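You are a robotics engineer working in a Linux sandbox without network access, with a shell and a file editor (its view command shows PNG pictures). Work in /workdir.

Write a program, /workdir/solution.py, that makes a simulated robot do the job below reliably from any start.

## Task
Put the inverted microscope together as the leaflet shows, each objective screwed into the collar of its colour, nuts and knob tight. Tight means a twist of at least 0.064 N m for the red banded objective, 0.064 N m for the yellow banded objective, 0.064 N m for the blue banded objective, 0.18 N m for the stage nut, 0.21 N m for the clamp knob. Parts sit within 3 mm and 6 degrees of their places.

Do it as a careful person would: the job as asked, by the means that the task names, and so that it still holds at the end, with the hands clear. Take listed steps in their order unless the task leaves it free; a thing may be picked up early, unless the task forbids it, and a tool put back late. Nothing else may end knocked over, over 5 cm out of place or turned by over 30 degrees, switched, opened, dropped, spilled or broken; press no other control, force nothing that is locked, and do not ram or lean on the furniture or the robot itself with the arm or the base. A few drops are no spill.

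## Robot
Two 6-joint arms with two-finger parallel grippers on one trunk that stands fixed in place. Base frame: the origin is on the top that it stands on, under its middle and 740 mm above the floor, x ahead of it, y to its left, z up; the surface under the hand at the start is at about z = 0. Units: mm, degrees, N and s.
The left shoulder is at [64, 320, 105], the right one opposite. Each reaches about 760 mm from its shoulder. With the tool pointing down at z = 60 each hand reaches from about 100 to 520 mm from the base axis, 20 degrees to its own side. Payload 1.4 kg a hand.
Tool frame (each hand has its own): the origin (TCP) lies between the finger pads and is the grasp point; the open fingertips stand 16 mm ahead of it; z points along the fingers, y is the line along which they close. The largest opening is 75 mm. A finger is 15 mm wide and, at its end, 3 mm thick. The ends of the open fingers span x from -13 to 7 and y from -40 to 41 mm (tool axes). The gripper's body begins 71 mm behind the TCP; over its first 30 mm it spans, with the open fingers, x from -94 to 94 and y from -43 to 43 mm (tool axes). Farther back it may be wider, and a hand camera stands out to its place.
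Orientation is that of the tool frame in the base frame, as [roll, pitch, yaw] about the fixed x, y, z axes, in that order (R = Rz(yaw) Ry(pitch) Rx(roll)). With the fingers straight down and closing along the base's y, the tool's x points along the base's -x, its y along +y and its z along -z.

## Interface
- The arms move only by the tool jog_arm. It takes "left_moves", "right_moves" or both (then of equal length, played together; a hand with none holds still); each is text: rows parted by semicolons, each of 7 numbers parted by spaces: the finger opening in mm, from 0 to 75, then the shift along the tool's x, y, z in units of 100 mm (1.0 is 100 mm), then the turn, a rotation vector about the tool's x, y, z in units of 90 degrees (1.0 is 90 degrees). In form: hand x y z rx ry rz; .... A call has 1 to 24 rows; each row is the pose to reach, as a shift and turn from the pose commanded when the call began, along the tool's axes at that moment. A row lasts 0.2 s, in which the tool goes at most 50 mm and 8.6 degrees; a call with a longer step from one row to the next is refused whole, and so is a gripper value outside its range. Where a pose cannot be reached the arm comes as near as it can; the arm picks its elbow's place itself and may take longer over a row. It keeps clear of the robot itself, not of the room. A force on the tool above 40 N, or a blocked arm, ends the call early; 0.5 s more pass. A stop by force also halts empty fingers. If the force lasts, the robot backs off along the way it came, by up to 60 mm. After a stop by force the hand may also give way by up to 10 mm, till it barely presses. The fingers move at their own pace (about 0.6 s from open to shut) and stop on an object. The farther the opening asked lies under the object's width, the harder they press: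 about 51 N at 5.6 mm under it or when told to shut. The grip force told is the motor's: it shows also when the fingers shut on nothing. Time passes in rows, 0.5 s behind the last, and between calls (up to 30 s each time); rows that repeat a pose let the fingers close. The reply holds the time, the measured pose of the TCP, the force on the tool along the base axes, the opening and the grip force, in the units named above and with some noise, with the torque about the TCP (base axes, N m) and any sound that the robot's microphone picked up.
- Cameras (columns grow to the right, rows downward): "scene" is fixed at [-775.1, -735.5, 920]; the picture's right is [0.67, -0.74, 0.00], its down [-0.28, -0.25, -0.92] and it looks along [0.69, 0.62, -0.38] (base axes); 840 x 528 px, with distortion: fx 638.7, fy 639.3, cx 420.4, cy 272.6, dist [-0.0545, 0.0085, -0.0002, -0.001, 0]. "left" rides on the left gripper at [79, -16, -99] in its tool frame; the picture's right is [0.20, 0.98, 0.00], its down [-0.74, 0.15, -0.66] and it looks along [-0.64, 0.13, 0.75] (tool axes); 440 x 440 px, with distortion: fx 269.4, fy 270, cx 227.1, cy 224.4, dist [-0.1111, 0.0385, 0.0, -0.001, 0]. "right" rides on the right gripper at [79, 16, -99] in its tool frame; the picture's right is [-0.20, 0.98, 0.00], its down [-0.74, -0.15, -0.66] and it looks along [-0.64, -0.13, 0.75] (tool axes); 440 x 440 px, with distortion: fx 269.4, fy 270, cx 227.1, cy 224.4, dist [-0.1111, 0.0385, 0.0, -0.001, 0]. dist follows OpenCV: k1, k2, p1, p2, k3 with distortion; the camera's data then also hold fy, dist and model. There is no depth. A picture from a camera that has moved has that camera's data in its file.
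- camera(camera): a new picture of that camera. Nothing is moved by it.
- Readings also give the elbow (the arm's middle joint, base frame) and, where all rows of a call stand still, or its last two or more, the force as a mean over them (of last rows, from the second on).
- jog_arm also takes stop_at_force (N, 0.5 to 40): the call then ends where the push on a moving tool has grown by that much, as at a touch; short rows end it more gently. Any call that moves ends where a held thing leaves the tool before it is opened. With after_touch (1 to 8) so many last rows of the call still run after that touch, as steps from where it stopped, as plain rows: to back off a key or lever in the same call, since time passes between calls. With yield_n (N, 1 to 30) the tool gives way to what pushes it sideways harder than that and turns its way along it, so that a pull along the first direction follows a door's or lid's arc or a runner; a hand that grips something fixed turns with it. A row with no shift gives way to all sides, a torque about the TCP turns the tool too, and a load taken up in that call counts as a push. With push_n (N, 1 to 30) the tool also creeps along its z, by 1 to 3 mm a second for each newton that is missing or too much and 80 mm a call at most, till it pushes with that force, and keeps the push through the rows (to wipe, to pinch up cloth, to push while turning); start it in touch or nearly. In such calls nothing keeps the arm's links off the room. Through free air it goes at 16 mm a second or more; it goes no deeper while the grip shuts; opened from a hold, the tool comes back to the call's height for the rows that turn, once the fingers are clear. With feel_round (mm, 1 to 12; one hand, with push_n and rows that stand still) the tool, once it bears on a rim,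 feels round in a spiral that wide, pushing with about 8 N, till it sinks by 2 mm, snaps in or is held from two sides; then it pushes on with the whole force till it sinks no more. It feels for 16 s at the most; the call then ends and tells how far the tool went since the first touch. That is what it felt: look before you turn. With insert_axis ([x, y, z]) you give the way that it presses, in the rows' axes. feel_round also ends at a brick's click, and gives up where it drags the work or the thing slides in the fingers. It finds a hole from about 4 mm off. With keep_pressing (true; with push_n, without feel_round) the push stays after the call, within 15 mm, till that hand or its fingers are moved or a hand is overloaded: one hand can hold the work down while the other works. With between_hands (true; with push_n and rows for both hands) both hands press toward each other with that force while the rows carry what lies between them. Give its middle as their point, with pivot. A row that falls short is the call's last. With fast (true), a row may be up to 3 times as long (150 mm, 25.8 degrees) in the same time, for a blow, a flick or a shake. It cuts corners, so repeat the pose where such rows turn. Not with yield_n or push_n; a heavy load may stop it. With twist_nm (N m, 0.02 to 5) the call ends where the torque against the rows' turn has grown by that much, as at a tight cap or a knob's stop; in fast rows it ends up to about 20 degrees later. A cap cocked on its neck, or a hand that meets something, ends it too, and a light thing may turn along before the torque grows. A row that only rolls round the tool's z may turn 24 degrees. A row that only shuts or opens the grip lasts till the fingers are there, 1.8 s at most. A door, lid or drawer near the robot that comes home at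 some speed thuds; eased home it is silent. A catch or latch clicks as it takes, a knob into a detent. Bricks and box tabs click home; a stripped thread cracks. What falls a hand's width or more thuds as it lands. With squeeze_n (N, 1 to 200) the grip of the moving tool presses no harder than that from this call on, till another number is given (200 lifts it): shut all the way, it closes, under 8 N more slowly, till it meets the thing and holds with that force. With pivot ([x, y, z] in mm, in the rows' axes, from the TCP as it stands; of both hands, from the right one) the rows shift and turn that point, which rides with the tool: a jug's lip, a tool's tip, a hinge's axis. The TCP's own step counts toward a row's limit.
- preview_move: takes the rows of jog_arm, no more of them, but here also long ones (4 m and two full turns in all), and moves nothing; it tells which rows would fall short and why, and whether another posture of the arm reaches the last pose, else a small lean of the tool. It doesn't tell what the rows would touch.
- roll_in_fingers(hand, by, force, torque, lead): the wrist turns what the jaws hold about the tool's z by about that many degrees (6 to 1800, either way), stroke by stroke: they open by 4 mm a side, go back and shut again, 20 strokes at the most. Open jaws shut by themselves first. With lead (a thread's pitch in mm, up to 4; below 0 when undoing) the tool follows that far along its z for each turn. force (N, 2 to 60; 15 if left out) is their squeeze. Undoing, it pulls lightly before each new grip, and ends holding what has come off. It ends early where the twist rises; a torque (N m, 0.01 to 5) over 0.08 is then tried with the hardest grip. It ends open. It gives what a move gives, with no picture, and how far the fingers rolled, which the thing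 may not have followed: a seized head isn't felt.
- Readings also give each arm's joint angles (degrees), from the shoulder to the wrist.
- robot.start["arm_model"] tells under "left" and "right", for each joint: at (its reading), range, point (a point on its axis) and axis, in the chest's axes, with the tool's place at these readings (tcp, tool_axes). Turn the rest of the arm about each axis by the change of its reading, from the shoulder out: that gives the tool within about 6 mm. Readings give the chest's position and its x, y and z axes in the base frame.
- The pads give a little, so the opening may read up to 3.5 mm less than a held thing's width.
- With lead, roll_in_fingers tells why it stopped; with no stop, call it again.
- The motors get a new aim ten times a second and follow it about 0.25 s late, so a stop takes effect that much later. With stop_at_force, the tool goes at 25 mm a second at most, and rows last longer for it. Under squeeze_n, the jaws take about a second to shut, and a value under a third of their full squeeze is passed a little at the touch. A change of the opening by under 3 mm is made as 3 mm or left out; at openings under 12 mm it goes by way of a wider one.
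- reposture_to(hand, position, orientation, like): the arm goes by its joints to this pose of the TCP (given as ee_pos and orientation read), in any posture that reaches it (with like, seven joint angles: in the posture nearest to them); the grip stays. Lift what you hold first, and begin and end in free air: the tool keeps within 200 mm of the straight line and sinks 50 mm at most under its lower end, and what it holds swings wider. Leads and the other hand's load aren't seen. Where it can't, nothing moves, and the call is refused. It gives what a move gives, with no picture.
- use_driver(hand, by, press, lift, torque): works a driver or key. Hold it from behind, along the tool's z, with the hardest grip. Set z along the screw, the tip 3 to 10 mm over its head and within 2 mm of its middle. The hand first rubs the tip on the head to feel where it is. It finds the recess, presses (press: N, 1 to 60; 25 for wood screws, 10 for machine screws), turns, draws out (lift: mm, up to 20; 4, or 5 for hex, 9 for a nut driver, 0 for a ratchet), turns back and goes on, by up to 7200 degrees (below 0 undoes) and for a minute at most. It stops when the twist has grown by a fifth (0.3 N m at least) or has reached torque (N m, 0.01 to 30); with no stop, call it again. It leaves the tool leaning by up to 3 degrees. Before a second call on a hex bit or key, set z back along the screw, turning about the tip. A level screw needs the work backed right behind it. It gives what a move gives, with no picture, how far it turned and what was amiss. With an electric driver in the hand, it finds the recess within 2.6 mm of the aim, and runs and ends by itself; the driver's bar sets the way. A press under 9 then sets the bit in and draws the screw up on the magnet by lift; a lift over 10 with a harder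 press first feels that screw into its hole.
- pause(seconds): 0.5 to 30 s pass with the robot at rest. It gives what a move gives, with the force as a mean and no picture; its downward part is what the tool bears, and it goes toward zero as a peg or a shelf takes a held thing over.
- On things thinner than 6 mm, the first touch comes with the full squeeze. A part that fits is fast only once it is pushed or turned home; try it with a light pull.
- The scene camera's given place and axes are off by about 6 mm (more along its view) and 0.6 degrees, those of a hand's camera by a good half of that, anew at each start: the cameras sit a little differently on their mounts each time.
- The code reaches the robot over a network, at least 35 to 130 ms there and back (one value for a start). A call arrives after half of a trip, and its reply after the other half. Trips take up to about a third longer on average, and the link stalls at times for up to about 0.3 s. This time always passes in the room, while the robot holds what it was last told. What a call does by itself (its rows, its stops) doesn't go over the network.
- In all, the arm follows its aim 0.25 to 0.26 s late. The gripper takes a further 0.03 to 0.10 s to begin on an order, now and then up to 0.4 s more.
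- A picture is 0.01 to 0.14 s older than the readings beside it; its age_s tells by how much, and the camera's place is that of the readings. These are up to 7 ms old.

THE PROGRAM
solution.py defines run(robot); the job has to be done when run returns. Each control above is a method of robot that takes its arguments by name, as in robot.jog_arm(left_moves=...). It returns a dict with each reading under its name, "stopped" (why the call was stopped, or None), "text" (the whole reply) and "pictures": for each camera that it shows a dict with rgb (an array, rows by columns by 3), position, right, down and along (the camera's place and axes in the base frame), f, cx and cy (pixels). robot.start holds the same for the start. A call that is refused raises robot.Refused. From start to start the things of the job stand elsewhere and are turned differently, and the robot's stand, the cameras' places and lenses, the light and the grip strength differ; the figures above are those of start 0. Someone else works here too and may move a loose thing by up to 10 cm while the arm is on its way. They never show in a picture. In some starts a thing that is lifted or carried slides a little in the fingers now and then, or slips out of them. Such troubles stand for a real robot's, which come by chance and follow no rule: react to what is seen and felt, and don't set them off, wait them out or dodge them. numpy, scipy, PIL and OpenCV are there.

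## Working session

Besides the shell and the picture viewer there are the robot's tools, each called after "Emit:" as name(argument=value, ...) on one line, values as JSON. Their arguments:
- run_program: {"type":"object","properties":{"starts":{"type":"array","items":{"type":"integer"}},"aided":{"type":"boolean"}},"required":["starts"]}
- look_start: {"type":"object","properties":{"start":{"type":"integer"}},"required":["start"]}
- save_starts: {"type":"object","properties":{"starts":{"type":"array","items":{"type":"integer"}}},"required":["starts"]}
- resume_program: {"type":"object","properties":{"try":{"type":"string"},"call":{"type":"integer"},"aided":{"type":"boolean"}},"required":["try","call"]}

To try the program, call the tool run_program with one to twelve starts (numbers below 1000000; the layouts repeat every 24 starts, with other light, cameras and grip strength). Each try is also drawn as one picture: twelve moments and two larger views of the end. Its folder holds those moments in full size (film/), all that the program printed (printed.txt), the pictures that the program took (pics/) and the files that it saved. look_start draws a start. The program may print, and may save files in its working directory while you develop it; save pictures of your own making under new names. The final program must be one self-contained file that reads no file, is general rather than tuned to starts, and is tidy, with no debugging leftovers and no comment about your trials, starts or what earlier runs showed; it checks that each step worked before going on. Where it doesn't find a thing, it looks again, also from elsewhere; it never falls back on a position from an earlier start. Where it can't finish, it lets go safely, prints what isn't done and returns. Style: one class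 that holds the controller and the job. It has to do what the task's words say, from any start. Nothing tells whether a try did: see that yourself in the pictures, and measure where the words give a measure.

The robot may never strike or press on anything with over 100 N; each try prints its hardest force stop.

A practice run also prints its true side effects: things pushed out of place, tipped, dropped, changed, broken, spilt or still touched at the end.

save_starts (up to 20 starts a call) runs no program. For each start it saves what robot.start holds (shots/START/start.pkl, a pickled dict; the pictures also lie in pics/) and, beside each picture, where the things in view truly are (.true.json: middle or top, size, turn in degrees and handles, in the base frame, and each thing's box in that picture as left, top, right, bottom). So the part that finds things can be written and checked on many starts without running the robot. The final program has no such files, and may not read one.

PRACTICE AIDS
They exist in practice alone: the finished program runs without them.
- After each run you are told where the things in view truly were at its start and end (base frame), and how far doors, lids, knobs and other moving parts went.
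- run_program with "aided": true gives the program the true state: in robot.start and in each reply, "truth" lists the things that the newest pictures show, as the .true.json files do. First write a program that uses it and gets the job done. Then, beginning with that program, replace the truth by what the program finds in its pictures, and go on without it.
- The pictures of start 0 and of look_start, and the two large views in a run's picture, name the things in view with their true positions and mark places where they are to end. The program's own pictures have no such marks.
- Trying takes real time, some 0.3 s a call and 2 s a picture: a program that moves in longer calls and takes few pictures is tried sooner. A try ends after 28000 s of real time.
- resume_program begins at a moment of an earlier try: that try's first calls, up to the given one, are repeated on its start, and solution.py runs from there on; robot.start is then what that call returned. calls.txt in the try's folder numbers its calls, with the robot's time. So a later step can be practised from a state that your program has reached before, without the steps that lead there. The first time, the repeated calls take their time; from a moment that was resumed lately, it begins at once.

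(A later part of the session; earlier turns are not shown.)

```bash
cd /workdir; cat src/b_see.py
```

```text
# ---------------------------------------------------------------- the job

STOCK = {kind: 2 if kind in ('stage nut', 'eyepiece', 'eyecup') else 1 for kind in MODELS}
# Turn about its own axis after which a thing looks the same (others: any turn).
PERIOD = {'stand': 360, 'leaflet': 360, 'nosepiece': 360, 'lamp arm': 360, 'stage plate': 180, 'lamp pillar': 180}


def step(name, kind, host, seat, depth, twist=0.):
    """A part, what it goes on, its final pose there, how far it slides on, and the torque that makes it tight."""
    return Record(name=name, kind=kind, host=host, seat=seat, depth=depth, twist=twist)


STEPS = [
    step('nosepiece', 'nosepiece', 'stand', pose((28, 0, 52.2)), 10.1),
    *[step(kind, kind, 'nosepiece', COLLARS[colour] @ shift(Z, 7.75), 5, .064)
      for kind, colour in (('red objective', RED), ('yellow objective', YELLOW), ('blue objective', BLUE))],
    step('stage plate', 'stage plate', 'stand', shift(Z, 110), 22),
    *[step(f'stage nut {i + 1}', 'stage nut', 'stand', pose((x, y, 120)), 12, .18) for i, (x, y) in enumerate(STUDS)],
    step('dish ring', 'dish ring', 'stage plate', shift(Z, 3), 7),
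    step('culture dish', 'culture dish', 'dish ring', shift(Z, 12), 5),
    step('lamp pillar', 'lamp pillar', 'stand', pose((112.55, 0, 50)), 50),
    step('lamp arm', 'lamp arm', 'lamp pillar', pose((-112.4, 0, 146)), 35),
    step('clamp knob', 'clamp knob', 'lamp pillar', shift(Z, 168), 13, .21),
    step('condenser', 'condenser', 'lamp arm', shift(Z, -19.9), 36.2),
    step('light filter', 'light filter', 'condenser', shift(Z, 42.3), 5.7),
    step('lamp housing', 'lamp housing', 'lamp arm', shift(Z, 16.3), 20),
    *[step(f'eyepiece {i + 1}', 'eyepiece', 'stand', tube @ shift(Z, -22), 22) for i, tube in enumerate(TUBES)],
    *[step(f'eyecup {i + 1}', 'eyecup', f'eyepiece {i + 1}', shift(Z, 43.8), 10.2) for i in range(2)]]

# Where each part can be gripped: x, y and the fingertips' height in its own
# frame, its width there, the hand's headings (None: any) and a handicap.
ALONG, ACROSS = (0, 180), (90, 270)
GRIPS = {
    'nosepiece': [(0, 0, 15, 21.2, None, 0)],
    'red objective': [(0, 0, 18.6, 22.5, None, 0)],
    'yellow objective': [(0, 0, 20, 22.5, None, 0)],
    'blue objective': [(0, 0, 24, 22.5, None, 0)],
    'stage plate': [(0, y, 2, 54.5, ALONG, 0) for y in (48, -48)] + [(x, 0, 2, 59.5, ACROSS, 3) for x in (50.5, -50.5)],
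    'stage nut': [(0, 0, 3, 26, None, 0)],
    'dish ring': [(0, 0, 9, 58, None, 0)],
    'culture dish': [(0, 0, 6.8, 35, None, 0)],
    'lamp pillar': [(0, 0, z, width, turns, 0) for z in (100, 120) for width, turns in ((32, ALONG), (26, ACROSS))],
    'lamp arm': [(75, 0, 3, 22.6, ALONG, 0), (112.4, 0, 5, 39.4, ALONG, 5), (0, 0, 3, 52, None, 40)],
    'clamp knob': [(0, 0, 3, 31.7, None, 0)],
    'condenser': [(0, 0, 38, 39.7, None, 0)],
    'light filter': [(0, 0, 7.5, 31.6, None, 0)],
    'lamp housing': [(0, 0, 22, 49.5, None, 0)],
    'eyepiece': [(0, 0, 29, 29.7, None, 0)],
    'eyecup': [(0, 0, 9, 38, None, 0)]}
SQUEEZE = {'culture dish': 8, 'eyecup': 12, 'light filter': 20}
PITCHES = np.array([0, 7, 14, 21, 28, 36, 45, 55])
PAD = shift(Z, 10)
ON_TABLE = (5, 5, .1, .1, .1, 5)
FOUND = .55
HIGH, LOW = 195, 62


def grip_poses(place, pitch, turn):
    """Hand poses that put the fingertips at a place, leaning by `pitch` about their closing line."""
    lowest = 5.5 * np.cos(np.radians(pitch)) + 6.6 * np.sin(np.radians(pitch))
    return pose(place) @ shift(Z, lowest) @ spin(Z, turn) @ spin(Y, 180 - pitch) @ inverse(PAD)


def idle_turn(kind, offset):
    """The share of a pose's turn about z that makes no difference to a kind of thing."""
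    turn = np.degrees(np.arctan2(offset[1, 0] - offset[0, 1], offset[0, 0] + offset[1, 1]))
    return PERIOD[kind] * round(turn / PERIOD[kind]) if kind in PERIOD else turn


class Assembler:
    """Controls both arms, keeps track of all things, and does the job."""

    def __init__(self, robot):
        self.robot = robot
        self.state, self.cov = np.zeros(0), np.zeros((0, 0))
        self.things = [Record(kind=kind, frame=None, carrier=None, trust=0, slots=self.new_slots(ON_TABLE))
                       for kind, count in STOCK.items() for _ in range(count)]
        self.arms = [self.new_arm(name) for name in ('left', 'right')]
        self.note(robot.start)
        self.fitted = {}
        self.random = np.random.default_rng(0)
        cells = grid(np.arange(0, 760, 25), np.arange(-950, 951, 25), [15])
        self.cells = cells[self.in_work_area(cells)]
        self.unseen = np.ones(len(self.cells))

    # ------------------------------------------------------------ the filter

    def new_slots(self, spread):
        start = len(self.state)
        self.state, self.cov = np.pad(self.state, (0, len(spread))), np.pad(self.cov, (0, len(spread)))
        slots = np.arange(start, len(self.state))
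        self.cov[slots, slots] = np.square(spread)
        return slots

    def new_arm(self, name):
        start = self.robot.start
        foot = np.add(start['arm_model'][name]['point'][0], start['chest position'])
        read = self.read_pose(start, name)
        return Record(name=name, base=pose((*foot[:2], 0)), slots=self.new_slots(ARM_SPREAD), aim=read, last_look=read,
                      mount=inverse(read) @ self.camera_pose(start['pictures'][name]), opening=75., opened=75.,
                      table=None, held=None, blocked=np.zeros((0, 6)), parked=False)

    @staticmethod
    def read_pose(reply, name):
        turn = Rotation.from_euler('xyz', reply[name + '_orientation'], degrees=True)
        return pose(reply[name + '_ee_pos'], turn.as_rotvec(degrees=True))

    @staticmethod
    def camera_pose(picture):
        turn = Rotation.from_matrix(np.transpose([picture[key] for key in ('right', 'down', 'along')]))
        return pose(picture['position'], turn.as_rotvec(degrees=True))

    def note(self, reply):
        for arm in self.arms:
            arm.read, arm.gap = self.read_pose(reply, arm.name), reply[arm.name + '_finger_gap']
            arm.force, arm.torque = (np.array(reply[arm.name + key]) for key in ('_contact_force', '_wrist_torque'))

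    def tool(self, arm, state=None):
        """Where a hand truly is."""
        state = self.state if state is None else state
        return chain(arm.base, solve(arm.base, arm.read)[0], state[..., arm.slots])[-1]

    def camera(self, arm, state=None):
        state = self.state if state is None else state
        return self.tool(arm, state) @ arm.mount @ twist(state[..., arm.slots[MOUNT]])

    def place_of(self, thing, state=None):
        """Where a thing truly is. It rests on the table, in a hand or on the stand."""
        state = self.state if state is None else state
        own = thing.frame @ twist(state[thing.slots])
        if thing.carrier is None:
            return own
        return (self.tool if self.is_arm(thing.carrier) else self.place_of)(thing.carrier, state) @ own

    def is_arm(self, carrier):
        return any(carrier is arm for arm in self.arms)

    def put(self, thing, frame, spread, carrier=None, axes=None):
        """Start a thing's estimate afresh at a pose in its carrier. The spread is along its own axes or along `axes`."""
        thing.frame, thing.carrier = frame, carrier
        self.state[thing.slots] = self.cov[thing.slots] = self.cov[:, thing.slots] = 0
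        root = np.linalg.solve(screws(frame), screws(frame if axes is None else axes)) * spread
        self.cov[np.ix_(thing.slots, thing.slots)] = root @ root.T

    def ancestry(self, thing):
        """A thing and all that carries it."""
        if thing is None or self.is_arm(thing):
            return []
        return [thing] + self.ancestry(thing.carrier)

    def motions(self, state):
        """For each hand, camera and thing: the world motion that each entry of the state gives it."""
        found = {}
        for arm in self.arms:
            nudged = np.tile(state, (len(arm.slots), 1))
            nudged[np.arange(len(arm.slots)), arm.slots] += .01
            for key, locate in ((id(arm), self.tool), (arm.name, self.camera)):
                here, found[key] = locate(arm, state), np.zeros((6, len(state)))
                found[key][:, arm.slots] = screws(here) @ untwist(inverse(here) @ locate(arm, nudged)).T / .01
        for thing in sorted(self.known(), key=lambda thing: len(self.ancestry(thing))):
            found[id(thing)] = found.get(id(thing.carrier), np.zeros((6, len(state)))).copy()
            found[id(thing)][:, thing.slots] = screws(self.place_of(thing, state))
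        return found

    def known(self, kind=None):
        return [thing for thing in self.things
                if kind in (None, thing.kind) and all(link.frame is not None for link in self.ancestry(thing))]

    # ------------------------------------------------------------ seeing

    def picture(self, arm):
        """Take a picture, and let the drift forget as much as the hand has moved since the last one."""
        shot = self.robot.camera(camera=arm.name)['pictures'][arm.name]
        arm.read = self.camera_pose(shot) @ inverse(arm.mount)
        moved, arm.last_look = untwist(inverse(arm.last_look) @ arm.read), arm.read
        keep, slots = np.exp(-.5 - norm(moved[:3]) / 120 - norm(moved[3:]) / 30), arm.slots[DRIFT]
        self.state[slots] *= keep
        self.cov[slots] *= keep
        self.cov[:, slots] *= keep
        self.cov[slots, slots] += (1 - keep ** 2) * ARM_SPREAD[DRIFT] ** 2
        image = cv2.GaussianBlur(np.asarray(shot['rgb'], np.float32), (0, 0), .6)
        noise = np.median(norm(image[:200, 2:] - image[:200, :-2]))
        view = Record(arm=arm, image=image, grain=max(.6 * noise, .008 * np.median(image[:200])), maps={},
                      lens=np.array([[shot['f'], 0, shot['cx']], [0, shot['fy'], shot['cy']], [0, 0, 1]]),
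                      distortion=np.array(shot['dist'], float))
        rows, columns = image.shape[:2]
        pixels = grid(np.arange(2, rows, 4), np.arange(2, columns, 4))[:, ::-1]
        rays, camera = rays_of(view, pixels), self.camera(arm)
        owner = cast(self.scene(arm, self.state), rays)[2]
        hand = ((owner >= 0) & (owner < 3)).reshape(-1, len(range(2, columns, 4))).astype(np.uint8)
        view.open = cv2.dilate(cv2.resize(hand, (columns, rows), interpolation=cv2.INTER_NEAREST), np.ones((7, 7))) == 0
        bare = pixels[(owner < 0) & self.in_work_area(self.on_level(camera, rays, 0)) & view.open[pixels[:, 1], pixels[:, 0]]]
        if len(bare) > 1500 or arm.table is None:
            arm.table = np.median(hues(image)[bare[:, 1], bare[:, 0]], 0)
        view.table = arm.table
        return view

    @staticmethod
    def on_level(camera, rays, height):
        """Where rays from a camera meet a level plane."""
        rays = rays @ camera[:3, :3].T
        return camera[:3, 3] + rays * ((height - camera[2, 3]) / np.minimum(rays[:, 2], -1e-3))[:, None]

    def in_work_area(self, points):
        reach = np.array([norm(points[..., :2] - arm.base[:2, 3]) for arm in self.arms])
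        return (reach.min(0) < 700) & (reach.min(0) > 90) & (norm(points[..., :2]) > 70) & (points[..., 0] > -20)

    def scene(self, arm, state):
        """Models and poses in a hand's camera: its fingers, its palm, then all known things."""
        seen_from = inverse(self.camera(arm, state))
        tool = seen_from @ self.tool(arm, state)
        hand = [(finger, tool @ shift(Y, side * arm.gap / 2)) for finger, side in zip(FINGERS, (1, -1))] + [(PALM, tool)]
        return hand + [(MODELS[thing.kind], seen_from @ self.place_of(thing, state)) for thing in self.known()]

    def match(self, view, things, reaches=(3, 2.5, 2, 2), fingers=False, guess=None):
        """Fit the state to a picture's edges, without yet believing it.

        `guess` maps points in the camera to where a coarse search has found them.
        """
        arm, state = view.arm, self.state.copy()
        owners = [arm] * 3 + self.known()
        subjects = [i for i, owner in enumerate(owners) if any(owner is thing for thing in things) or i < 2 * fingers]
        motions, cov = self.motions(state), self.cov
        for stage, reach in enumerate([None] * (guess is not None) + list(reaches)):
            scene, camera = self.scene(arm, state), self.camera(arm, state)
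            if stage % 2 == 0 or stage == 1 and guess is not None:
                edges = trace(view, scene, subjects)
                if not len(edges.curve):
                    return Record(state=self.state, cov=self.cov, quality={}, extent={}, surprise=0, agreed=0, expected=0)
                room = elbow_room(edges)
            frames = np.array([frame for _, frame in scene])
            point = carry(frames[edges.owner], edges.local[:, None])[:, 0]
            pixel = project(view, point)
            if reach is None:
                offset = ((project(view, carry(guess, point)) - pixel) * edges.normal).sum(1)
                clear, weight = 0 * offset, .2
            else:
                offset, clear = measure(view, edges, pixel, reach, room if reach <= 3 else None)
                weight = clear * (room.min(1) > 2.2) / (1 + (offset / (.25 * reach)) ** 2) / (.17 * reach) ** 2
            weight = weight * np.minimum(1, 5 / np.bincount(edges.curve)[edges.curve])
            slope = np.stack([((project(view, point + .01 * axis) - pixel) * edges.normal).sum(1) / .01
                              for axis in (X, Y, Z)], -1) @ camera[:3, :3].T
            rows = np.c_[slope, np.cross(carry(camera, point), slope)]
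            information, pull = np.zeros_like(self.cov), np.zeros_like(state)
            for index in np.unique(edges.owner):
                mine, motion = edges.owner == index, motions[id(owners[index])] - motions[arm.name]
                weighted = rows[mine].T * weight[mine]
                information += motion.T @ (weighted @ rows[mine]) @ motion
                pull += motion.T @ (weighted @ (offset[mine] + rows[mine] @ (motion @ (state - self.state))))
            gain = np.linalg.inv(np.eye(len(state)) + information @ self.cov)
            cov = self.cov @ gain
            state, surprise = self.state + cov @ pull, (gain @ pull) @ cov @ pull
        plain = edges.sides[:, 0] == edges.sides[:, 1]
        count = np.where(plain, .3, 1) * np.where(room.min(1) > 2.2, 1, .2)
        agreed = np.bincount(edges.owner, count * (clear > .2) * (abs(offset) < .9), len(owners))
        extent = np.bincount(edges.owner, count, len(owners))
        return Record(state=state, cov=(cov + cov.T) / 2, surprise=surprise, agreed=agreed.sum(), expected=extent.sum(),
                      quality={id(owners[i]): agreed[i] / (extent[i] + 1) for i in subjects},
                      extent={id(owners[i]): extent[i] for i in subjects})

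    def believe(self, fit):
        self.state, self.cov = fit.state, fit.cov

    def search(self, view, kind, count=3):
        """The likeliest poses of a kind of thing standing on the table, best first, with their ratings."""
        body, camera, period = MODELS[kind], self.camera(view.arm), PERIOD.get(kind, 0)
        slack = 2 if body.radius < 80 else 4 if body.radius < 150 else 5
        rows, columns = view.open.shape
        pixels = grid(np.arange(0, columns, slack), np.arange(0, rows, slack))
        points = self.on_level(camera, rays_of(view, pixels), body.centre[2])
        distance = norm(points - camera[:3, 3])
        pixel_size = body.radius * view.lens[0, 0] / distance
        keep = self.in_work_area(points) & (distance < 650) & (pixel_size < 330)
        for thing in self.known():
            keep &= self.distance_to([thing], points) > 0
        materials = np.r_[body.cones[:, 10], body.quads[:, 12]]
        key = CREAM if CREAM in materials else int(materials.max() if kind.count('objective') == 0 else materials[3])
        if key != STEEL:
            present = (likeness(view, slack)[key] < .6) | ~view.open
            keep &= cv2.distanceTransform(present.astype(np.uint8), cv2.DIST_L2, 3)[pixels[:, 1], pixels[:, 0]] < .5 * pixel_size
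        cells, found = (pixels // (22 * slack)) @ [1, 100], []
        for cell in np.unique(cells[keep]):
            spots = points[keep & (cells == cell)]
            size = pixel_size[keep & (cells == cell)].mean()
            turns = np.arange(0, 30, np.clip(130 * slack / size, 5, 15)) if period else np.zeros(1)
            for yaw in np.arange(0, period or 1, 30):
                frames = pose(spots[:, None], (yaw + turns)[:, None] * Z).reshape(-1, 4, 4) @ pose(-body.centre)
                middle = pose(spots.mean(0), (yaw + turns.mean()) * Z) @ pose(-body.centre)
                edges = trace(view, [(body, inverse(camera) @ middle)], [0], max(3, size / 7), slack + 1, False)
                edges = subset(edges, slice(None, None, len(edges.curve) // 70 + 1))
                rating = rate(view, edges, inverse(camera) @ frames, slack)
                found.append((rating.max(), frames[rating.argmax()]))
        best = []
        for rating, frame in sorted(found, key=lambda item: -item[0]):
            change = [untwist(inverse(other) @ frame) for _, other in best]
            if len(best) < count and all(norm(c[:3]) > .4 * body.radius or period and abs(c[5]) > 25 for c in change):
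                best.append((rating, frame))
        return best

    def distance_to(self, things, points):
        """Signed distance from points to the nearest solid of some things, up to 130 mm."""
        flat = points.reshape(-1, 3)
        nearest = np.full(len(flat), 130.)
        for thing in things:
            body = MODELS[thing.kind]
            local = carry(inverse(self.place_of(thing)), flat)
            near = np.flatnonzero(((local - body.centre) ** 2).sum(1) < (body.radius + 130) ** 2)
            for solid in body.solids if len(near) else ():
                beyond = abs(carry(solid[:12].reshape(3, 4), local[near]))
                if not solid[13]:
                    beyond = np.c_[norm(beyond[:, :2]), np.full(len(near), -1e3), beyond[:, 2]]
                beyond -= solid[12:]
                nearest[near] = np.minimum(nearest[near], norm(np.maximum(beyond, 0)) + np.minimum(beyond.max(1), 0))
        return nearest.reshape(points.shape[:-1])

    def calibrate_mount(self, view):
        """Find how the camera sits on the hand from where it sees the fingers."""
        view = Record(**{**vars(view), 'open': view.open | True})
        edges = trace(view, self.scene(view.arm, self.state)[:3], (0, 1), aside=3)
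        edges.local = edges.point
        moves = pose(grid(*[np.arange(-9, 9.1, 1.5)] * 3))
        fits = [self.match(view, [], (4, 3, 2, 2), True, moves[i]) for i in np.argsort(-rate(view, edges, moves, 2))[:4]]
        best = max(fits, key=lambda fit: fit.agreed)
        self.believe(best)
        return best.agreed / best.expected

    def appraise(self, view, thing, state):
        """How well a thing's edges and colours agree with a picture."""
        scene = self.scene(view.arm, state)
        index = 3 + [other is thing for other in self.known()].index(True)
        edges = trace(view, scene, [index], 3)
        return rate(view, edges, scene[index][1][None], 1)[0] if len(edges.curve) else 0

    def try_out(self, view, thing, frame):
        """Fit a thing on the table from a rough pose, and return how convincing it looks there."""
        body, seen_from = MODELS[thing.kind], inverse(self.camera(view.arm))
        step = norm(carry(seen_from @ frame, [body.centre]))[0] / view.lens[0, 0] * max(1, body.radius / 60)
        span = np.arange(-4, 5)
        moves = grid(span * step, span * step, span * 1.5 if thing.kind in PERIOD else [0])
        frames = frame @ pose(body.centre) @ pose(moves * [1, 1, 0], moves * Z) @ pose(-body.centre)
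        edges = trace(view, [(body, seen_from @ frame)], [0], 5, 3, False)
        self.put(thing, frames[rate(view, edges, seen_from @ frames, 2).argmax()], ON_TABLE)
        fit = self.match(view, [thing], (4, 3, 2, 2) if body.radius < 150 else (8, 7, 6, 5, 4, 3, 2, 2))
        rating = self.appraise(view, thing, fit.state)
        return np.sqrt(rating * fit.quality.get(id(thing), 0)), fit

    def scan(self, view, kinds):
        """Look in a picture for those things of some kinds whose place is not known."""
        def missing(kind):
            return next((thing for thing in self.things if thing.kind == kind and thing.frame is None), None)

        finds = []
        for kind in filter(missing, kinds):
            thing = missing(kind)
            for rating, frame in self.search(view, kind):
                if rating > .2:
                    merit = self.try_out(view, thing, frame)[0]
                    finds.append((merit, kind, thing.frame, rating))
                    thing.frame = None
        for merit, kind, frame, rating in sorted(finds, key=lambda find: -find[0]):
            thing = missing(kind)
            if merit > FOUND and thing and self.distance_to(self.known(), carry(frame, [MODELS[kind].centre]))[0] > 5:
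                self.believe(self.try_out(view, thing, frame)[1])
                thing.trust = 0
                self.log('FOUND', kind, merit, untwist(self.place_of(thing))[[0, 1, 5]])

    def look(self, arm):
        """Take a picture and update everything in it. Things that are plainly not where they were are forgotten."""
        view = self.picture(arm)
        things = [thing for thing in self.known() if thing.kind != 'leaflet']
        first = fit = self.fit_scene(view, things)
        doubted = [id(thing) for thing in things if fit.quality.get(id(thing), 0) < .35 and fit.extent.get(id(thing))]
        if doubted:
            fit = self.fit_scene(view, [thing for thing in things if id(thing) not in doubted])
        self.believe(fit)
        view.merit = {}
        for thing in things:
            if first.extent.get(id(thing), 0) > 12:
                view.merit[id(thing)] = np.sqrt(self.appraise(view, thing, self.state) * first.quality[id(thing)])
        self.log('look', view, arm.name, f'{fit.agreed:.0f}/{fit.expected:.0f} s{fit.surprise:.0f}', {t.kind: round(float(view.merit[id(t)]), 2) for t in things if id(t) in view.merit})
        for thing in things:
            merit = view.merit.get(id(thing), .5)
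            thing.trust = min(thing.trust + int(merit > .62) - int(merit < .42), 2)
            if thing.trust < 0 and thing.carrier is None:
                self.forget(thing)
        return view

    def forget(self, thing):
        """A thing is not where it was: the table round that place has to be searched again."""
        self.log('forget', thing.kind)
        apart = norm(self.cells - carry(self.place_of(thing), [MODELS[thing.kind].centre]))
        self.unseen = np.maximum(self.unseen, np.exp(-(apart / 110) ** 2))
        thing.frame = thing.carrier = None

    def fit_scene(self, view, things):
        """Match a picture; if the camera's pose is uncertain, search its turn first."""
        arm, resting = view.arm, [thing for thing in things if not self.is_arm(thing.carrier)]
        fit = self.match(view, things) if things else None
        camera, turning = self.camera(arm), np.linalg.solve(screws(self.camera(arm)), self.motions(self.state)[arm.name])
        spread = np.sqrt(np.diag(turning @ self.cov @ turning.T))
        doubt = norm(spread[3:5]) + norm(spread[:2]) / 5
        if resting and (doubt > .6 or fit.agreed < .5 * fit.expected):
            scene = self.scene(arm, self.state)
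            edges = trace(view, scene, [3 + i for i, thing in enumerate(self.known()) if any(thing is r for r in resting)], 7, 4)
            edges = subset(edges, slice(None, None, len(edges.curve) // 200 + 1))
            edges.local = edges.point
            span = np.arange(-1, 1.01, .6 / min(max(2.5 * doubt, 2.4), 10.2)) * min(max(2.5 * doubt, 2.4), 10.2)
            turns = grid(span, span, np.arange(-int(spread[5] * 1.5), int(spread[5] * 1.5) + 1) * 1.5)
            rating = rate(view, edges, pose(turn=turns), 3) if len(edges.curve) else np.zeros(len(turns))
            for _ in range(3):
                best = turns[rating.argmax()]
                other = self.match(view, things, (7, 6, 5, 4, 3, 2, 2), guess=pose(turn=best))
                fit = max(fit, other, key=lambda fit: fit.agreed - fit.surprise / 2)
                rating[norm(turns - best) < 1.6] = 0
        return fit or Record(state=self.state, cov=self.cov, quality={}, extent={}, surprise=0, agreed=0, expected=0)
```

```bash
cd /workdir; cat src/c_move.py
```

```text
    # ------------------------------------------------------------ moving

    def joints_for(self, arm, tools):
        """Joint readings that truly put a hand at some poses, and the degrees they have to spare."""
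        read = tools
        for _ in range(3):
            read = read @ inverse(chain(arm.base, solve(arm.base, read)[0], self.state[arm.slots])[-1]) @ tools
        return solve(arm.base, read)

    def reading_for(self, arm, tools):
        return chain(arm.base, self.joints_for(arm, tools)[0])[-1]

    def jog(self, arm, reads, hold=0, **options):
        """Send a hand through poses as its motors read them. Returns why it was stopped, if it was."""
        reads = np.array([arm.aim] * (arm.opening != arm.opened) + [*reads] + [reads[-1]] * hold)
        arm.opened = arm.opening
        for first in range(0, len(reads), 24):
            rows = untwist(inverse(arm.aim) @ reads[first:first + 24]) / np.repeat([100, 90], 3)
            text = ';'.join(' '.join(f'{value:.5f}' for value in (arm.opening, *row)) for row in rows)
            reply = self.robot.jog_arm(**{arm.name + '_moves': text}, **options)
            self.note(reply)
            arm.aim, arm.parked = reads[first + len(rows) - 1], False
            short = any(words in reply['text'] for words in ('out of reach', 'short by'))
            if reply['stopped'] or short or 'push_n' in options:
                arm.aim = arm.read
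            if short:
                arm.blocked = np.vstack([arm.blocked, solve(arm.base, arm.read)[0]])
                raise RuntimeError('the arm could not follow its path')
            if reply['stopped']:
                return reply['stopped']
        return None

    def follow(self, arm, tools, pace=1., hold=2, **options):
        """Take a hand smoothly along closely spaced poses as read."""
        steps = untwist(inverse(tools[:-1]) @ tools[1:])
        length = np.r_[0, np.cumsum(np.maximum(norm(steps[:, :3]) / 36, norm(steps[:, 3:]) / 7) / pace + 1e-9)]
        rows = int(length[-1] + min(2, 1.5 * np.sqrt(length[-1]))) + 1
        speed = np.minimum(np.minimum(np.arange(rows) + 1, rows - np.arange(rows)), 3)
        place = np.interp(np.cumsum(speed) / speed.sum() * length[-1], length, np.arange(len(tools)))
        index = np.minimum(place.astype(int), len(steps) - 1)
        return self.jog(arm, tools[index] @ twist(steps[index] * (place - index)[:, None]), hold, **options)

    def slide(self, arm, goal, pace=.5, **options):
        """Move a hand along a straight line to a true pose."""
        start = self.tool(arm)
        way = start @ twist(np.linspace(0, 1, 6)[:, None] * untwist(inverse(start) @ goal))
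        reads = self.reading_for(arm, way)
        return self.follow(arm, np.array([arm.aim, *reads[1:]]), pace, **options)

    def settle(self, arm, goal, within=.6):
        """Nudge a hand until its readings put it at a true pose."""
        wanted = self.reading_for(arm, goal)
        for _ in range(3):
            error = untwist(inverse(arm.read) @ wanted)
            if norm(error[:3]) < within and norm(error[3:]) < within:
                break
            self.follow(arm, np.array([arm.aim, arm.aim @ twist(.8 * error)]), .5, 1)
        self.log('settled', untwist(inverse(arm.read) @ wanted), _)
        arm.aim = arm.read

    def set_fingers(self, arm, opening, squeeze=200):
        arm.opening = float(np.clip(opening, 0, 75))
        self.jog(arm, [arm.aim], 0 if opening else 2, squeeze_n=squeeze)

    def room(self, arm, joints, gap, things, floor, held=None):
        """Least free room round an arm at stacks of joint readings. `held` is a ball cover of its load."""
        frames = chain(arm.base, joints, self.state[arm.slots])
        balls = np.vstack([hand_balls(gap, arm.mount)] + [held] * (held is not None))
        hand, links = carry(frames[-1], balls[:, :3]), link_balls(frames)
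        points, radii = np.concatenate([hand, links[..., 9:, :]], -2), np.r_[balls[:, 3], LINK_BALLS[9:, 4]]
        own = np.concatenate([links[..., :9, :], np.broadcast_to(LINK_BALLS[:9, 4:], links[..., :9, :1].shape)], -1)
        rooms = [(np.minimum(self.distance_to(things, points), points[..., 2] - floor) - radii - 8 * (radii > 15)).min(-1),
                 3 * (between(hand, balls[:, 3], own) - 18), 3 * (between(points, radii, TRUNK) - 22)]
        if len(arm.blocked):
            rooms.append(10 * (norm(joints[..., None, :] - arm.blocked).min(-1) - 5))
        return np.minimum.reduce(rooms)

    def free_room(self, arm, joints):
        """Room for a journey: high over things not yet found, and wide of the pillar while it stands free."""
        things = [thing for thing in self.known() if not self.is_arm(thing.carrier)]
        held = arm.held and cover(MODELS[arm.held.kind], inverse(self.tool(arm)) @ self.place_of(arm.held))
        pillar = self.known('lamp pillar')
        floor = LOW if pillar and pillar[0].trust > 0 or arm.held else HIGH
        room = self.room(arm, joints, arm.gap, things, floor - 22, held)
        if pillar and pillar[0].carrier is None:
            room = np.minimum(room, self.room(arm, joints, arm.gap, pillar, -99, held) - 30)
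        return room

    def travel(self, arm, goal, pace=1.):
        """Take a hand round all things to a true pose, by the shortest of many ways through raised poses."""
        end, spare = self.joints_for(arm, goal)
        if spare < 0:
            raise RuntimeError('a pose is out of reach')
        ends = np.array([solve(arm.base, arm.read)[0], end])
        upright = arm.held is not None and arm.held.kind == 'culture dish'
        share = self.random.choice([0, 0, .15, .3, .5, .7, .85, 1, 1], (240, 1))
        tools = chain(arm.base, ends[0] + share * (ends[1] - ends[0]))[-1]
        outward = unit((tools[:, :3, 3] - arm.base[:3, 3]) * [1, 1, 0])
        out, side, up, lean = (self.random.uniform((-150, -60, 0, 0), (50, 60, 190, 35 * (not upright)), (240, 4))
                               * self.random.uniform(.2, 1.2, (240, 1))).T[..., None]
        tools[:, :3, :3] = pose(turn=-lean * np.cross(Z, outward))[:, :3, :3] @ tools[:, :3, :3]
        tools[:, :3, 3] += out * outward + side * np.cross(Z, outward) + up * Z
        vias, spare = solve(arm.base, tools)
        vias = vias[spare > 2]
        nodes = np.r_[ends, vias[self.free_room(arm, vias) > 22][:70]]
        tips, rooms = chain(arm.base, ends)[-1][:, :3, 3], self.free_room(arm, ends)
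        lengths = norm((nodes[:, None] - nodes) * [7, 6, 6, 4, 3, 1.5]) + 30
        checked = set()
        while True:
            before = shortest_path(lengths, directed=False, indices=0, return_predecessors=True)[1]
            if before[1] < 0:
                raise RuntimeError('there is no free way for the arm')
            way = [1]
            while way[0]:
                way.insert(0, before[way[0]])
            legs = [leg for leg in zip(way, way[1:]) if leg not in checked]
            if not legs:
                break
            a, b = legs[0]
            joints = np.linspace(nodes[a], nodes[b], 3 + int(lengths[a, b] / 14))
            gone = norm(chain(arm.base, joints)[-1][:, None, :3, 3] - tips)
            checked.add((a, b))
            if (self.free_room(arm, joints) < np.minimum((rooms - 2 + .2 * gone).min(1), 20)).any():
                lengths[a, b] = lengths[b, a] = 0
        self.log('travel', arm.name, nodes[way].round(), len(checked), rooms)
        arm.aim = arm.read
        for a, b in zip(way, way[1:]):
            joints = np.linspace(nodes[a], nodes[b], 3 + int(lengths[a, b] / 14))
            if self.follow(arm, chain(arm.base, joints)[-1], pace / (1 + upright), 2 * (b == 1)):
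                raise RuntimeError('the arm met something on its way')

    def lookout(self, arm, heading, reach, height, pitch, turn=0):
        """A pose of the hand in the axes of its arm; all numbers may be stacks."""
        place = np.multiply.outer(reach, X) + np.multiply.outer(height, Z)
        return arm.base @ spin(Z, heading) @ pose(place) @ spin(Z, turn) @ spin(Y, 180 - np.asarray(pitch))

    def park(self, arm):
        if not arm.parked:
            self.travel(arm, self.lookout(arm, 95 if arm.name == 'left' else -30, 240, 225, 22))
            arm.parked = True

    def give_way_to(self, arm):
        self.park(self.arms[arm is self.arms[0]])

    # ------------------------------------------------------------ searching

    def sight(self, arm, cameras, points, hidden=False):
        """How well a hand's camera shows some points from each of many poses, from 0 to 1."""
        local = carry(inverse(cameras), points)
        pixel = project(arm.view, local)
        u, v = np.moveaxis(np.clip(pixel, 0, np.array(arm.view.open.shape[::-1]) - 1).astype(int), -1, 0)
        steep = (cameras[..., None, 2, 3] - points[:, 2]) / norm(local)
        value = arm.inner[v, u] * (local[..., 2] > 60) * np.clip(1.7 - norm(local) / 300, 0, 1) * np.clip(3 * steep - .6, 0, 1)
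        if hidden:
            scene = [(MODELS[thing.kind], inverse(cameras) @ self.place_of(thing)) for thing in self.known()]
            shown = np.flatnonzero(value)
            value[shown] *= cast(scene, unit(local[shown]))[0] > norm(local[shown]) - 45
        return value

    def vantage(self, arm, points, weights):
        """Go to where a hand's camera best shows some points, and look."""
        here = solve(arm.base, arm.read)[0]
        first = -90 if arm.name == 'left' else -15
        near = 480 if self.known('leaflet') else 260
        tools = self.lookout(arm, *self.random.uniform((first, 130, 90, 0, -75), (100, near, 250, 40, 75), (900, 5)).T)
        joints, spare = self.joints_for(arm, tools)
        keep = spare > 3
        keep[keep] = self.free_room(arm, joints[keep]) > 22 + min(self.doubt(arm, here), 20)
        if not keep.any():
            raise RuntimeError('there is no free place to look from')
        tools, cameras = tools[keep], tools[keep] @ arm.mount
        ease = self.random.uniform(.85, 1, len(tools)) / (1 + abs(joints[keep] - here)[:, 0] / 200)
        best = np.argsort(-self.sight(arm, cameras, points) @ weights * ease)[:10]
        gains = [self.sight(arm, cameras[i], points, True) @ weights * ease[i] for i in best]
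        self.travel(arm, tools[best[np.argmax(gains)]])
        return self.look(arm)

    def doubt(self, arm, joints):
        """Spread of the hand's true place at some joint readings."""
        errors = self.state[arm.slots] + .01 * np.eye(len(arm.slots) + 1, len(arm.slots), -1)
        tips = chain(arm.base, joints, errors)[-1][:, :3, 3]
        slope = (tips[1:] - tips[0]) / .01
        return np.sqrt(np.trace(slope.T @ self.cov[np.ix_(arm.slots, arm.slots)] @ slope))

    def explore(self, arm):
        """Look at what is left unsearched of the table, and again at things that were seen only once."""
        lost = [thing.kind for thing in self.things if thing.frame is None]
        unsure = [carry(self.place_of(thing), [MODELS[thing.kind].centre])[0] for thing in self.known()
                  if thing.trust < 1 and thing.carrier is None and thing.kind != 'leaflet']
        stand = self.known('stand')
        centre = self.place_of(stand[0])[:3, 3] if stand else arm.base[:3, 3] + 250 * X
        weights = self.unseen * np.exp(-(norm(self.cells - centre) / 480) ** 4) * (self.distance_to(self.known(), self.cells) > 0)
        view = self.vantage(arm, np.vstack([self.cells, *unsure]), np.r_[weights * bool(lost), [8] * len(unsure)])
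        for kinds in (['stand', 'leaflet'], list(GRIPS)):
            self.scan(view, kinds)
        self.unseen *= 1 - .85 * self.sight(arm, self.camera(arm), self.cells, True)

    def survey(self):
        """Calibrate both cameras and find everything."""
        for arm in self.arms:
            arm.view = self.picture(arm)
            self.calibrate_mount(arm.view)
            border = np.pad(self.picture(arm).open[1:-1, 1:-1], 1).astype(np.uint8)
            arm.inner = np.clip(cv2.distanceTransform(border, cv2.DIST_L2, 3) / 25 - .3, 0, 1)
            here = self.tool(arm)
            heading = solve(arm.base, arm.read)[0][0]
            self.slide(arm, shift(Z, 225 - here[2, 3]) @ here @ pose(turn=-24 * spin(Z, heading)[:3, 1] @ here[:3, :3]), 1)
        left, right = self.arms
        self.park(right)
        for heading, reach in ((0, 140), (-15, 200), (20, 140)):
            if not (self.known('stand') and self.known('leaflet')):
                self.travel(left, self.lookout(left, heading, reach, 215, 26))
                view = self.look(left)
                self.scan(view, ['stand'])
                self.scan(view, ['leaflet'])
        for _ in range(30):
            if all(thing.frame is not None and (thing.trust > 0 or thing.kind == 'leaflet') for thing in self.things):
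                break
            self.explore(left)
```

```bash
cd /workdir; cat src/d_job.py; cat dev/tail.py; cat dev/build.sh dev/L dev/ov.py dev/off.py
```

```text
    # ------------------------------------------------------------ choosing grips

    def strain(self, arm, tools, axis, rise, gap, things):
        """How awkward each of some hand poses is, with its approach along an axis; infinite where impossible."""
        poses = shift(axis, np.array([0, .3, 1]) * rise) @ tools[..., None, :, :]
        joints, spare = self.joints_for(arm, poses)
        spare, room = spare.min(-1), np.zeros(poses.shape[:-2])
        if (spare > 2).any():
            room[spare > 2] = self.room(arm, joints[spare > 2], gap, things, -8)
        room = np.minimum(room.min(-1), room[..., -1] - 6)
        cost = 40 / np.clip(spare, 2, 20) + 40 / np.clip(room, 1, 10) + abs(joints[..., 0, 4:]) @ [1 / 10, 1 / 30]
        return np.where(room > 1.2, cost, np.inf)

    def plan(self, thing, seat, depth, screwed=False):
        """The best arm and grip to take a part from where it is to a seat."""
        others = [other for other in self.known() if other is not thing]
        period, top = PERIOD.get(thing.kind), 2 * MODELS[thing.kind].centre[2]
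        seats = seat @ spin(Z, np.arange(0, 360, period or 15))
        plans = []
        for arm in self.arms:
            for x, y, tip, width, turns, handicap in GRIPS[thing.kind]:
                turns = np.arange(0, 360, 15) if turns is None else np.array(turns)
                grips = grip_poses((x, y, tip), PITCHES[:, None], turns)
                rise, gap = max(66, top + 15 - tip), min(width + 16, 75)
                taking = self.strain(arm, self.place_of(thing) @ grips, Z, rise, gap, others + [thing] * (thing.kind != 'stage plate'))
                tools = seats @ grips[:, :None if period else 1, None]
                giving = self.strain(arm, tools, seat[:3, 2], depth + 16, min(width + 10, 75), others)
                stroke = np.cumprod([np.isfinite(np.roll(giving, k, -1)) for k in range(13)], 0).sum(0) - 1
                if screwed:
                    giving = np.where(stroke >= 4, giving + 2.5 * (12 - stroke), np.inf)
                cost = taking[..., None] + giving + PITCHES[:, None, None] / 7 + handicap + 12 * (arm.name == 'right')
                pitch, turn, which = np.unravel_index(cost.argmin(), cost.shape)
                plans.append(Record(cost=cost.min(), arm=arm, grip=grips[pitch, turn], width=width, gap=gap, rise=rise,
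                                    seated=inverse(seat) @ tools[pitch, turn if period else 0, which],
                                    stroke=15 * stroke[pitch, turn if period else 0, which], pitch=PITCHES[pitch]))
        best = min(plans, key=lambda plan: plan.cost)
        self.log('plan', thing.kind, best.arm.name, 'cost', best.cost, 'pitch', best.pitch, 'width', best.width, 'stroke', best.stroke * screwed, self.joints_for(best.arm, np.array([self.place_of(thing) @ best.grip, seat @ best.seated]))[0].round())
        return best

    # ------------------------------------------------------------ handling

    def confirm(self, arm, thing):
        view = self.look(arm)
        if thing.frame is None or view.merit.get(id(thing), .5) < .48:
            if thing.frame is not None:
                self.forget(thing)
            raise RuntimeError(f'the {thing.kind} is not where it was')

    def take(self, thing, plan):
        """Pick a part up from the table."""
        arm = plan.arm
        self.give_way_to(arm)
        for _ in range(4):
            if self.doubt(arm, self.joints_for(arm, self.place_of(thing) @ plan.grip)[0]) > 5:
                points = np.array([self.place_of(other)[:3, 3] for other in self.known()])
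                self.vantage(arm, points, np.exp(-norm(points - self.place_of(thing)[:3, 3]) / 150))
        arm.opening = plan.gap
        self.travel(arm, shift(Z, plan.rise) @ self.place_of(thing) @ plan.grip)
        self.confirm(arm, thing)
        if self.slide(arm, shift(Z, 2) @ self.place_of(thing) @ plan.grip, stop_at_force=15):
            raise RuntimeError(f'the fingers met something beside the {thing.kind}')
        self.confirm(arm, thing)
        self.settle(arm, self.place_of(thing) @ plan.grip, .9)
        before = inverse(self.tool(arm)) @ self.place_of(thing)
        self.set_fingers(arm, 0, SQUEEZE.get(thing.kind, 200))
        self.log('gripped', arm.gap, plan.width, untwist(plan.grip @ before), self.robot.last[arm.name + '_gripper_force'])
        if not -5 < arm.gap - plan.width < 3:
            raise RuntimeError(f'the fingers missed the {thing.kind}')
        moved = untwist(inverse(PAD) @ before @ plan.grip @ PAD) * [1, 0, 1, 0, 1, 0]
        self.put(thing, PAD @ twist(moved) @ inverse(plan.grip @ PAD), (1.2, .4, 1.2, .7, 2, .7), arm, PAD)
        arm.held = thing
        self.slide(arm, shift(Z, 66) @ self.tool(arm))
        self.look(arm)
        self.log('in hand', untwist(inverse(PAD) @ inverse(self.tool(arm)) @ self.place_of(thing) @ plan.grip @ PAD), arm.gap, arm.force)

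    def seat_of(self, step):
        return self.place_of(self.fitted[step.host]) @ step.seat

    def miss(self, thing, step):
        """A part's offset from its seat, leaving out turns that make no difference."""
        offset = inverse(self.seat_of(step)) @ self.place_of(thing)
        return untwist(offset @ spin(Z, -idle_turn(thing.kind, offset)))

    def hand_for(self, arm, step, height, plan=None):
        """The pose of a hand that holds its part at some height over the seat."""
        seat, in_hand = self.seat_of(step), inverse(self.tool(arm)) @ self.place_of(arm.held)
        offset = plan.seated @ in_hand if plan else inverse(seat) @ self.place_of(arm.held)
        return seat @ pose(height * Z, idle_turn(step.kind, offset) * Z) @ inverse(in_hand)

    def line_up(self, arm, step, height):
        """Bring a held part right over its seat."""
        for _ in range(3):
            self.slide(arm, self.hand_for(arm, step, height), stop_at_force=12)
            self.settle(arm, self.hand_for(arm, step, height))
            self.look(arm)
            miss = self.miss(arm.held, step)
            self.log('lined', miss)
            if norm(miss[:2]) < .9 and norm(miss[3:]) < .8:
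                break

    def bring(self, thing, step, plan):
        arm = plan.arm
        self.travel(arm, self.hand_for(arm, step, step.depth + 16, plan))
        self.look(arm)
        self.line_up(arm, step, step.depth + 3)

    def press_home(self, arm, step):
        """Lower a held part onto its seat, feeling for the way in if it bears on a rim."""
        self.slide(arm, self.hand_for(arm, step, -3), stop_at_force=9)
        self.log('pressed', self.miss(arm.held, step), arm.force)

    def hand_over(self, arm, step):
        """From now on the held part belongs to what it sits on."""
        thing, host = arm.held, self.fitted[step.host]
        self.put(thing, inverse(self.place_of(host)) @ self.place_of(thing), (.5, .5, .7, .4, .4, .5), host)
        arm.held = None

    def let_go(self, arm, plan):
        self.slide(arm, self.tool(arm), hold=0)
        self.set_fingers(arm, plan.width + 10)

    def screw(self, arm, thing, step, plan):
        """Turn a part home, stroke by stroke, until the wrist measures well over the torque that makes it tight."""
        height = self.miss(thing, step)[2]
        start = shift(Z, -height) @ inverse(self.seat_of(step)) @ self.tool(arm)

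        def sweep(begin, end, drop, **options):
            turns = np.linspace(begin, end, 3 + int(abs(end - begin) / 6))
            way = self.reading_for(arm, self.seat_of(step) @ shift(Z, height - drop) @ spin(Z, -turns) @ start)
            stopped = self.follow(arm, np.array([arm.aim, *way[1:]]), **options)
            offset = inverse(self.seat_of(step)) @ self.tool(arm) @ inverse(start)
            return stopped, (60 - idle_turn(step.kind, offset)) % 360 - 60

        for count in range(60):
            arm.opening = plan.width - 4
            stopped, turned = sweep(0, plan.stroke - 12, 1, pace=1.2, hold=0, twist_nm=.6 * step.twist + .05)
            self.log('stroke', count, turned, height, (inverse(self.seat_of(step)) @ self.tool(arm) @ inverse(start))[:3, 3], arm.force, arm.torque, arm.gap)
            if stopped:
                arm.opening = 0
                for angle in np.arange(turned + 2, min(turned + 24, plan.stroke), 2):
                    turned = sweep(angle - 2, angle, 0, hold=2)[1]
                    self.log('   tighten', turned, arm.torque)
                    if arm.torque[2] > 1.5 * step.twist + .08:
                        return
            height = max(height - .75 * turned / 360, 0)
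            arm.opening = plan.width + 10
            sweep(turned, 0, 0, pace=2.4, hold=1, fast=True)
            self.log('  back', (inverse(self.seat_of(step)) @ self.tool(arm) @ inverse(start))[:3, 3], arm.force, arm.torque, arm.gap)
            if count % 3 == 1:
                self.cov[thing.slots[2], thing.slots[2]] += 4
                self.look(arm)
                height = self.miss(thing, step)[2]
                self.log('  seen', self.miss(thing, step))
        raise RuntimeError(f'the {step.name} does not come tight')

    def draw_back(self, arm, step):
        self.slide(arm, shift(self.seat_of(step)[:3, 2], step.depth + 16) @ self.tool(arm))

    def fit(self, step):
        while not [thing for thing in self.known(step.kind) if thing.carrier is None]:
            self.explore(self.arms[0])
        thing = min((thing for thing in self.known(step.kind) if thing.carrier is None), key=lambda thing: -thing.trust)
        self.plan_ = plan = self.plan(thing, self.seat_of(step), step.depth, step.twist > 0)
        arm = plan.arm
        self.take(thing, plan)
        self.bring(thing, step, plan)
        self.log('CK', step.name, 'lined up')
        self.press_home(arm, step)
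        if self.miss(thing, step)[2] > (step.depth - 1 if step.twist else 2):
            self.look(arm)
            self.log('CK', step.name, 'stuck', self.miss(thing, step))
            raise RuntimeError('stop')
        self.hand_over(arm, step)
        if step.twist:
            self.log('CK', step.name, 'on thread')
            self.screw(arm, thing, step, plan)
            self.cov[thing.slots[2], thing.slots[2]] += 4
        self.let_go(arm, plan)
        self.draw_back(arm, step)
        self.look(arm)
        self.fitted[step.name] = thing
        self.log('CK', step.name, 'done', self.miss(thing, step))

    def assemble(self):
        if not self.fitted:
            self.survey()
            self.fitted['stand'] = self.known('stand')[0]
            self.log('CK', 'survey')
        for step in STEPS:
            if step.name not in self.fitted:
                self.fit(step)


def run(robot):
    Assembler(robot).assemble()


# ================= development only =================
import os, pickle, time, traceback
np.set_printoptions(precision=2, suppress=True, linewidth=200)
_print=print
def print(*a,**k):
    with open('log.txt','a') as f: _print(*a,file=f)
class Proxy:
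    def __init__(s, robot, n=0):
        s.r=robot; s.start=robot.start; s.Refused=robot.Refused; s.n=n; s.t=robot.start.get('t',0); s.replies=[]
    def __getattr__(s, name):
        def call(**kw):
            o=getattr(s.r,name)(**kw); s.n+=1; s.t=o.get('t',s.t); s.last=o
            s.replies.append((s.n,name,kw,{k:v for k,v in o.items() if k!='pictures'}))
            ex=[x for x in o['text'].split('\n') if x.strip() and not x.startswith(('left_','right_','t:','chest','left joints','right joints'))]
            if name!='camera' and (ex or o['stopped']): print(f'   [{s.n}] TEXT',ex or o['stopped'])
            return o
        return call
def overlay_(A,view,scale=2):
    im=cv2.resize((np.clip(view.image/np.percentile(view.image[:250],95)*.85,0,1)**.8*255).astype('uint8'),None,fx=scale,fy=scale,interpolation=cv2.INTER_CUBIC)
    sc=A.scene(view.arm,A.state); e=trace(view,sc,range(len(sc)),4)
    for u in (e.pixel+.5)*scale-.5: cv2.circle(im,(int(u[0]*16),int(u[1]*16)),12,(255,0,255),-1,cv2.LINE_AA,4)
    return np.ascontiguousarray(im[:400*scale][::-1,::-1,::-1])
def dump_(A,path):
    d={k:v for k,v in vars(A).items() if k!='robot'}
    for arm in A.arms:
        if hasattr(arm,'view'): arm.view.maps={}
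    pickle.dump((A.robot.n,d),open(path,'wb'))
def log_(A,*w):
    n=A.robot.n
    if w[0]=='look':
        os.makedirs('ov',exist_ok=True); cv2.imwrite(f'ov/{n:04d}.jpg',overlay_(A,w[1]),[1,88]); w=w[:1]+w[2:]
    if w[0]=='CK':
        os.makedirs('ck',exist_ok=True); dump_(A,f'ck/{n}.pkl')
    print(f'[{n} {A.robot.t:.0f}s]',*[round(float(x),2) if isinstance(x,(float,np.floating)) else str(x).replace('\n','') for x in w])
Assembler.log=log_
def run(robot):
    t=time.time(); res=open('/workdir/dev/resume.txt').read().split() if robot.start.get('t',0)>0 or 'arm_model' not in robot.start else None
    if res:
        n,d=pickle.load(open(res[0],'rb')); A=Assembler.__new__(Assembler); vars(A).update(d); A.robot=Proxy(robot,n)
    if res: [vars(a).setdefault('opened',a.opening) for a in A.arms]
    if not res: A=Assembler(Proxy(robot))
    try:
        if res and len(res)>1: exec(open(res[1]).read(),{**globals(),'A':A})
        else: A.assemble()
    except Exception: print(traceback.format_exc()[-900:]); _print(traceback.format_exc()[-120:])
    pickle.dump(A.robot.replies,open('replies.pkl','wb')); dump_(A,'end.pkl')
    for th in A.known(): print('END',th.kind,untwist(A.place_of(th)),th.carrier.kind if th.carrier is not None and not A.is_arm(th.carrier) else '')
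    _print('real time',round(time.time()-t),'cpu',round(time.process_time()))
#!/bin/sh
cd /workdir; cat src/[a-d]_*.py dev/tail.py > solution.py; python3 -c "import ast;ast.parse(open('solution.py').read())"
#!/bin/sh
# last log, optionally from a pattern on
d=$(ls -d /workdir/runs/* | tail -1); [ -n "$2" ] && d=$(ls -d /workdir/runs/$2*)
awk -v p="${1:-.}" '$0~p{f=1} f' $d/log.txt | grep -v '^END' | sed -E 's/ +/ /g; s/\[ /[/g; s/ \]/]/g' | cut -c1-${W:-230}
import sys,glob,cv2,numpy as np
# ov.py RUN n1 n2 ... [crop=x0,y0,x1,y1] [cols=2] [s=scale] [raw=1]
a=[x for x in sys.argv[1:] if '=' not in x]; o=dict(x.split('=') for x in sys.argv[1:] if '=' in x)
d=sorted(glob.glob('/workdir/runs/'+(a[0] if a[0]!='L' else '')+'*'))[-1]
c=[int(v) for v in o.get('crop','0,0,880,800').split(',')]; s=float(o.get('s',.8)); cols=int(o.get('cols',2)); ims=[]
for n in a[1:]:
    if n.endswith('r'):
        from off import picfile; f=picfile(d.split('/')[-1],int(n[:-1])); im=cv2.imread(f).astype('float32')
        im=cv2.resize((np.clip(im/np.percentile(im[:250],95)*.85,0,1)**.8*255).astype('uint8'),None,fx=2,fy=2,interpolation=cv2.INTER_CUBIC)[:800][::-1,::-1]
    else: im=cv2.imread(f'{d}/ov/{int(n):04d}.jpg')
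    im=cv2.resize(np.ascontiguousarray(im[c[1]:c[3],c[0]:c[2]]),None,fx=s,fy=s,interpolation=cv2.INTER_AREA if s<1 else cv2.INTER_CUBIC); cv2.putText(im,n,(3,14),0,.5,(0,255,255)); ims.append(im)
while len(ims)%cols: ims.append(0*ims[0])
cv2.imwrite('/workdir/v/a.png',np.vstack([np.hstack(ims[i:i+cols]) for i in range(0,len(ims),cols)]))
import sys,pickle,time,os
import numpy as np
np.set_printoptions(precision=2,suppress=True,linewidth=180)
for f in sorted(os.listdir('/workdir/src')):
    if f[0] in 'abcd' and f.endswith('.py'): SRC=globals().get('SRC','')+open('/workdir/src/'+f).read()
open('/tmp/sol.py','w').write(SRC); sys.path.insert(0,'/tmp')
from sol import *
import sol
def overlay(A,view,scale=2,gain=1.3,extra=(),state=None,box=(0,0,440,400),text=''):
    im=cv2.resize((np.clip(view.image/255*gain,0,1)**.8*255).astype('uint8'),None,fx=scale,fy=scale,interpolation=cv2.INTER_CUBIC)
    st=A.state if state is None else state
    sc=A.scene(view.arm,st)+[(MODELS[k],inverse(A.camera(view.arm,st))@T) for k,T in extra]
    e=trace(view,sc,range(len(sc)),3)
    for u,o in zip((e.pixel+.5)*scale-.5,e.owner): cv2.circle(im,(int(u[0]*16),int(u[1]*16)),12,(255,0,255) if o<len(sc)-len(extra) else (255,255,0),-1,cv2.LINE_AA,4)
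    im=np.ascontiguousarray(im[int(box[1]*scale):int(box[3]*scale),int(box[0]*scale):int(box[2]*scale)][::-1,::-1]); cv2.putText(im,text,(3,14),0,.5,(255,255,0)); return im
def save(name,ims,cols=2):
    h=max(i.shape[0] for i in ims); w=max(i.shape[1] for i in ims); M=np.zeros((h*((len(ims)+cols-1)//cols),w*cols,3),'uint8')
    for k,i in enumerate(ims): M[h*(k//cols):h*(k//cols)+i.shape[0],w*(k%cols):w*(k%cols)+i.shape[1]]=i
    cv2.imwrite(name,M[:,:,::-1])
class Fake:
    def __init__(s,start): s.start=start; s.next=start
    def camera(s,camera): return s.next
import json,glob,copy
def rundir(r): return sorted(glob.glob(f'/workdir/runs/{r}*'))[-1]
import functools
@functools.cache
def replies(r): return pickle.load(open(rundir(r)+'/replies.pkl','rb'))
def picfile(r,n):
    cams=[x[0] for x in replies(r) if x[1]=='camera']; fs=sorted(glob.glob(f'{rundir(r)}/pics/*.png'),key=lambda f:int(f.split('/')[-1].split('_')[0]))
    return fs[len(fs)-len(cams)+cams.index(n)]
def shot(r,n):
    f=picfile(r,n); d=json.load(open(f[:-4]+'.json')); d['rgb']=cv2.imread(f)[:,:,::-1]; return {'pictures':{f.split('_')[-1][:-4]:d}}
def restore(path):
    n,d=pickle.load(open(path,'rb')); A=Assembler.__new__(Assembler); vars(A).update(d); A.robot=Fake(None); return A
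def _log(A,*w):
    if VERB[0]: print(*[round(float(x),2) if isinstance(x,(float,np.floating)) else x for x in w if not isinstance(x,Record)])
VERB=[1]; Assembler.log=_log
```

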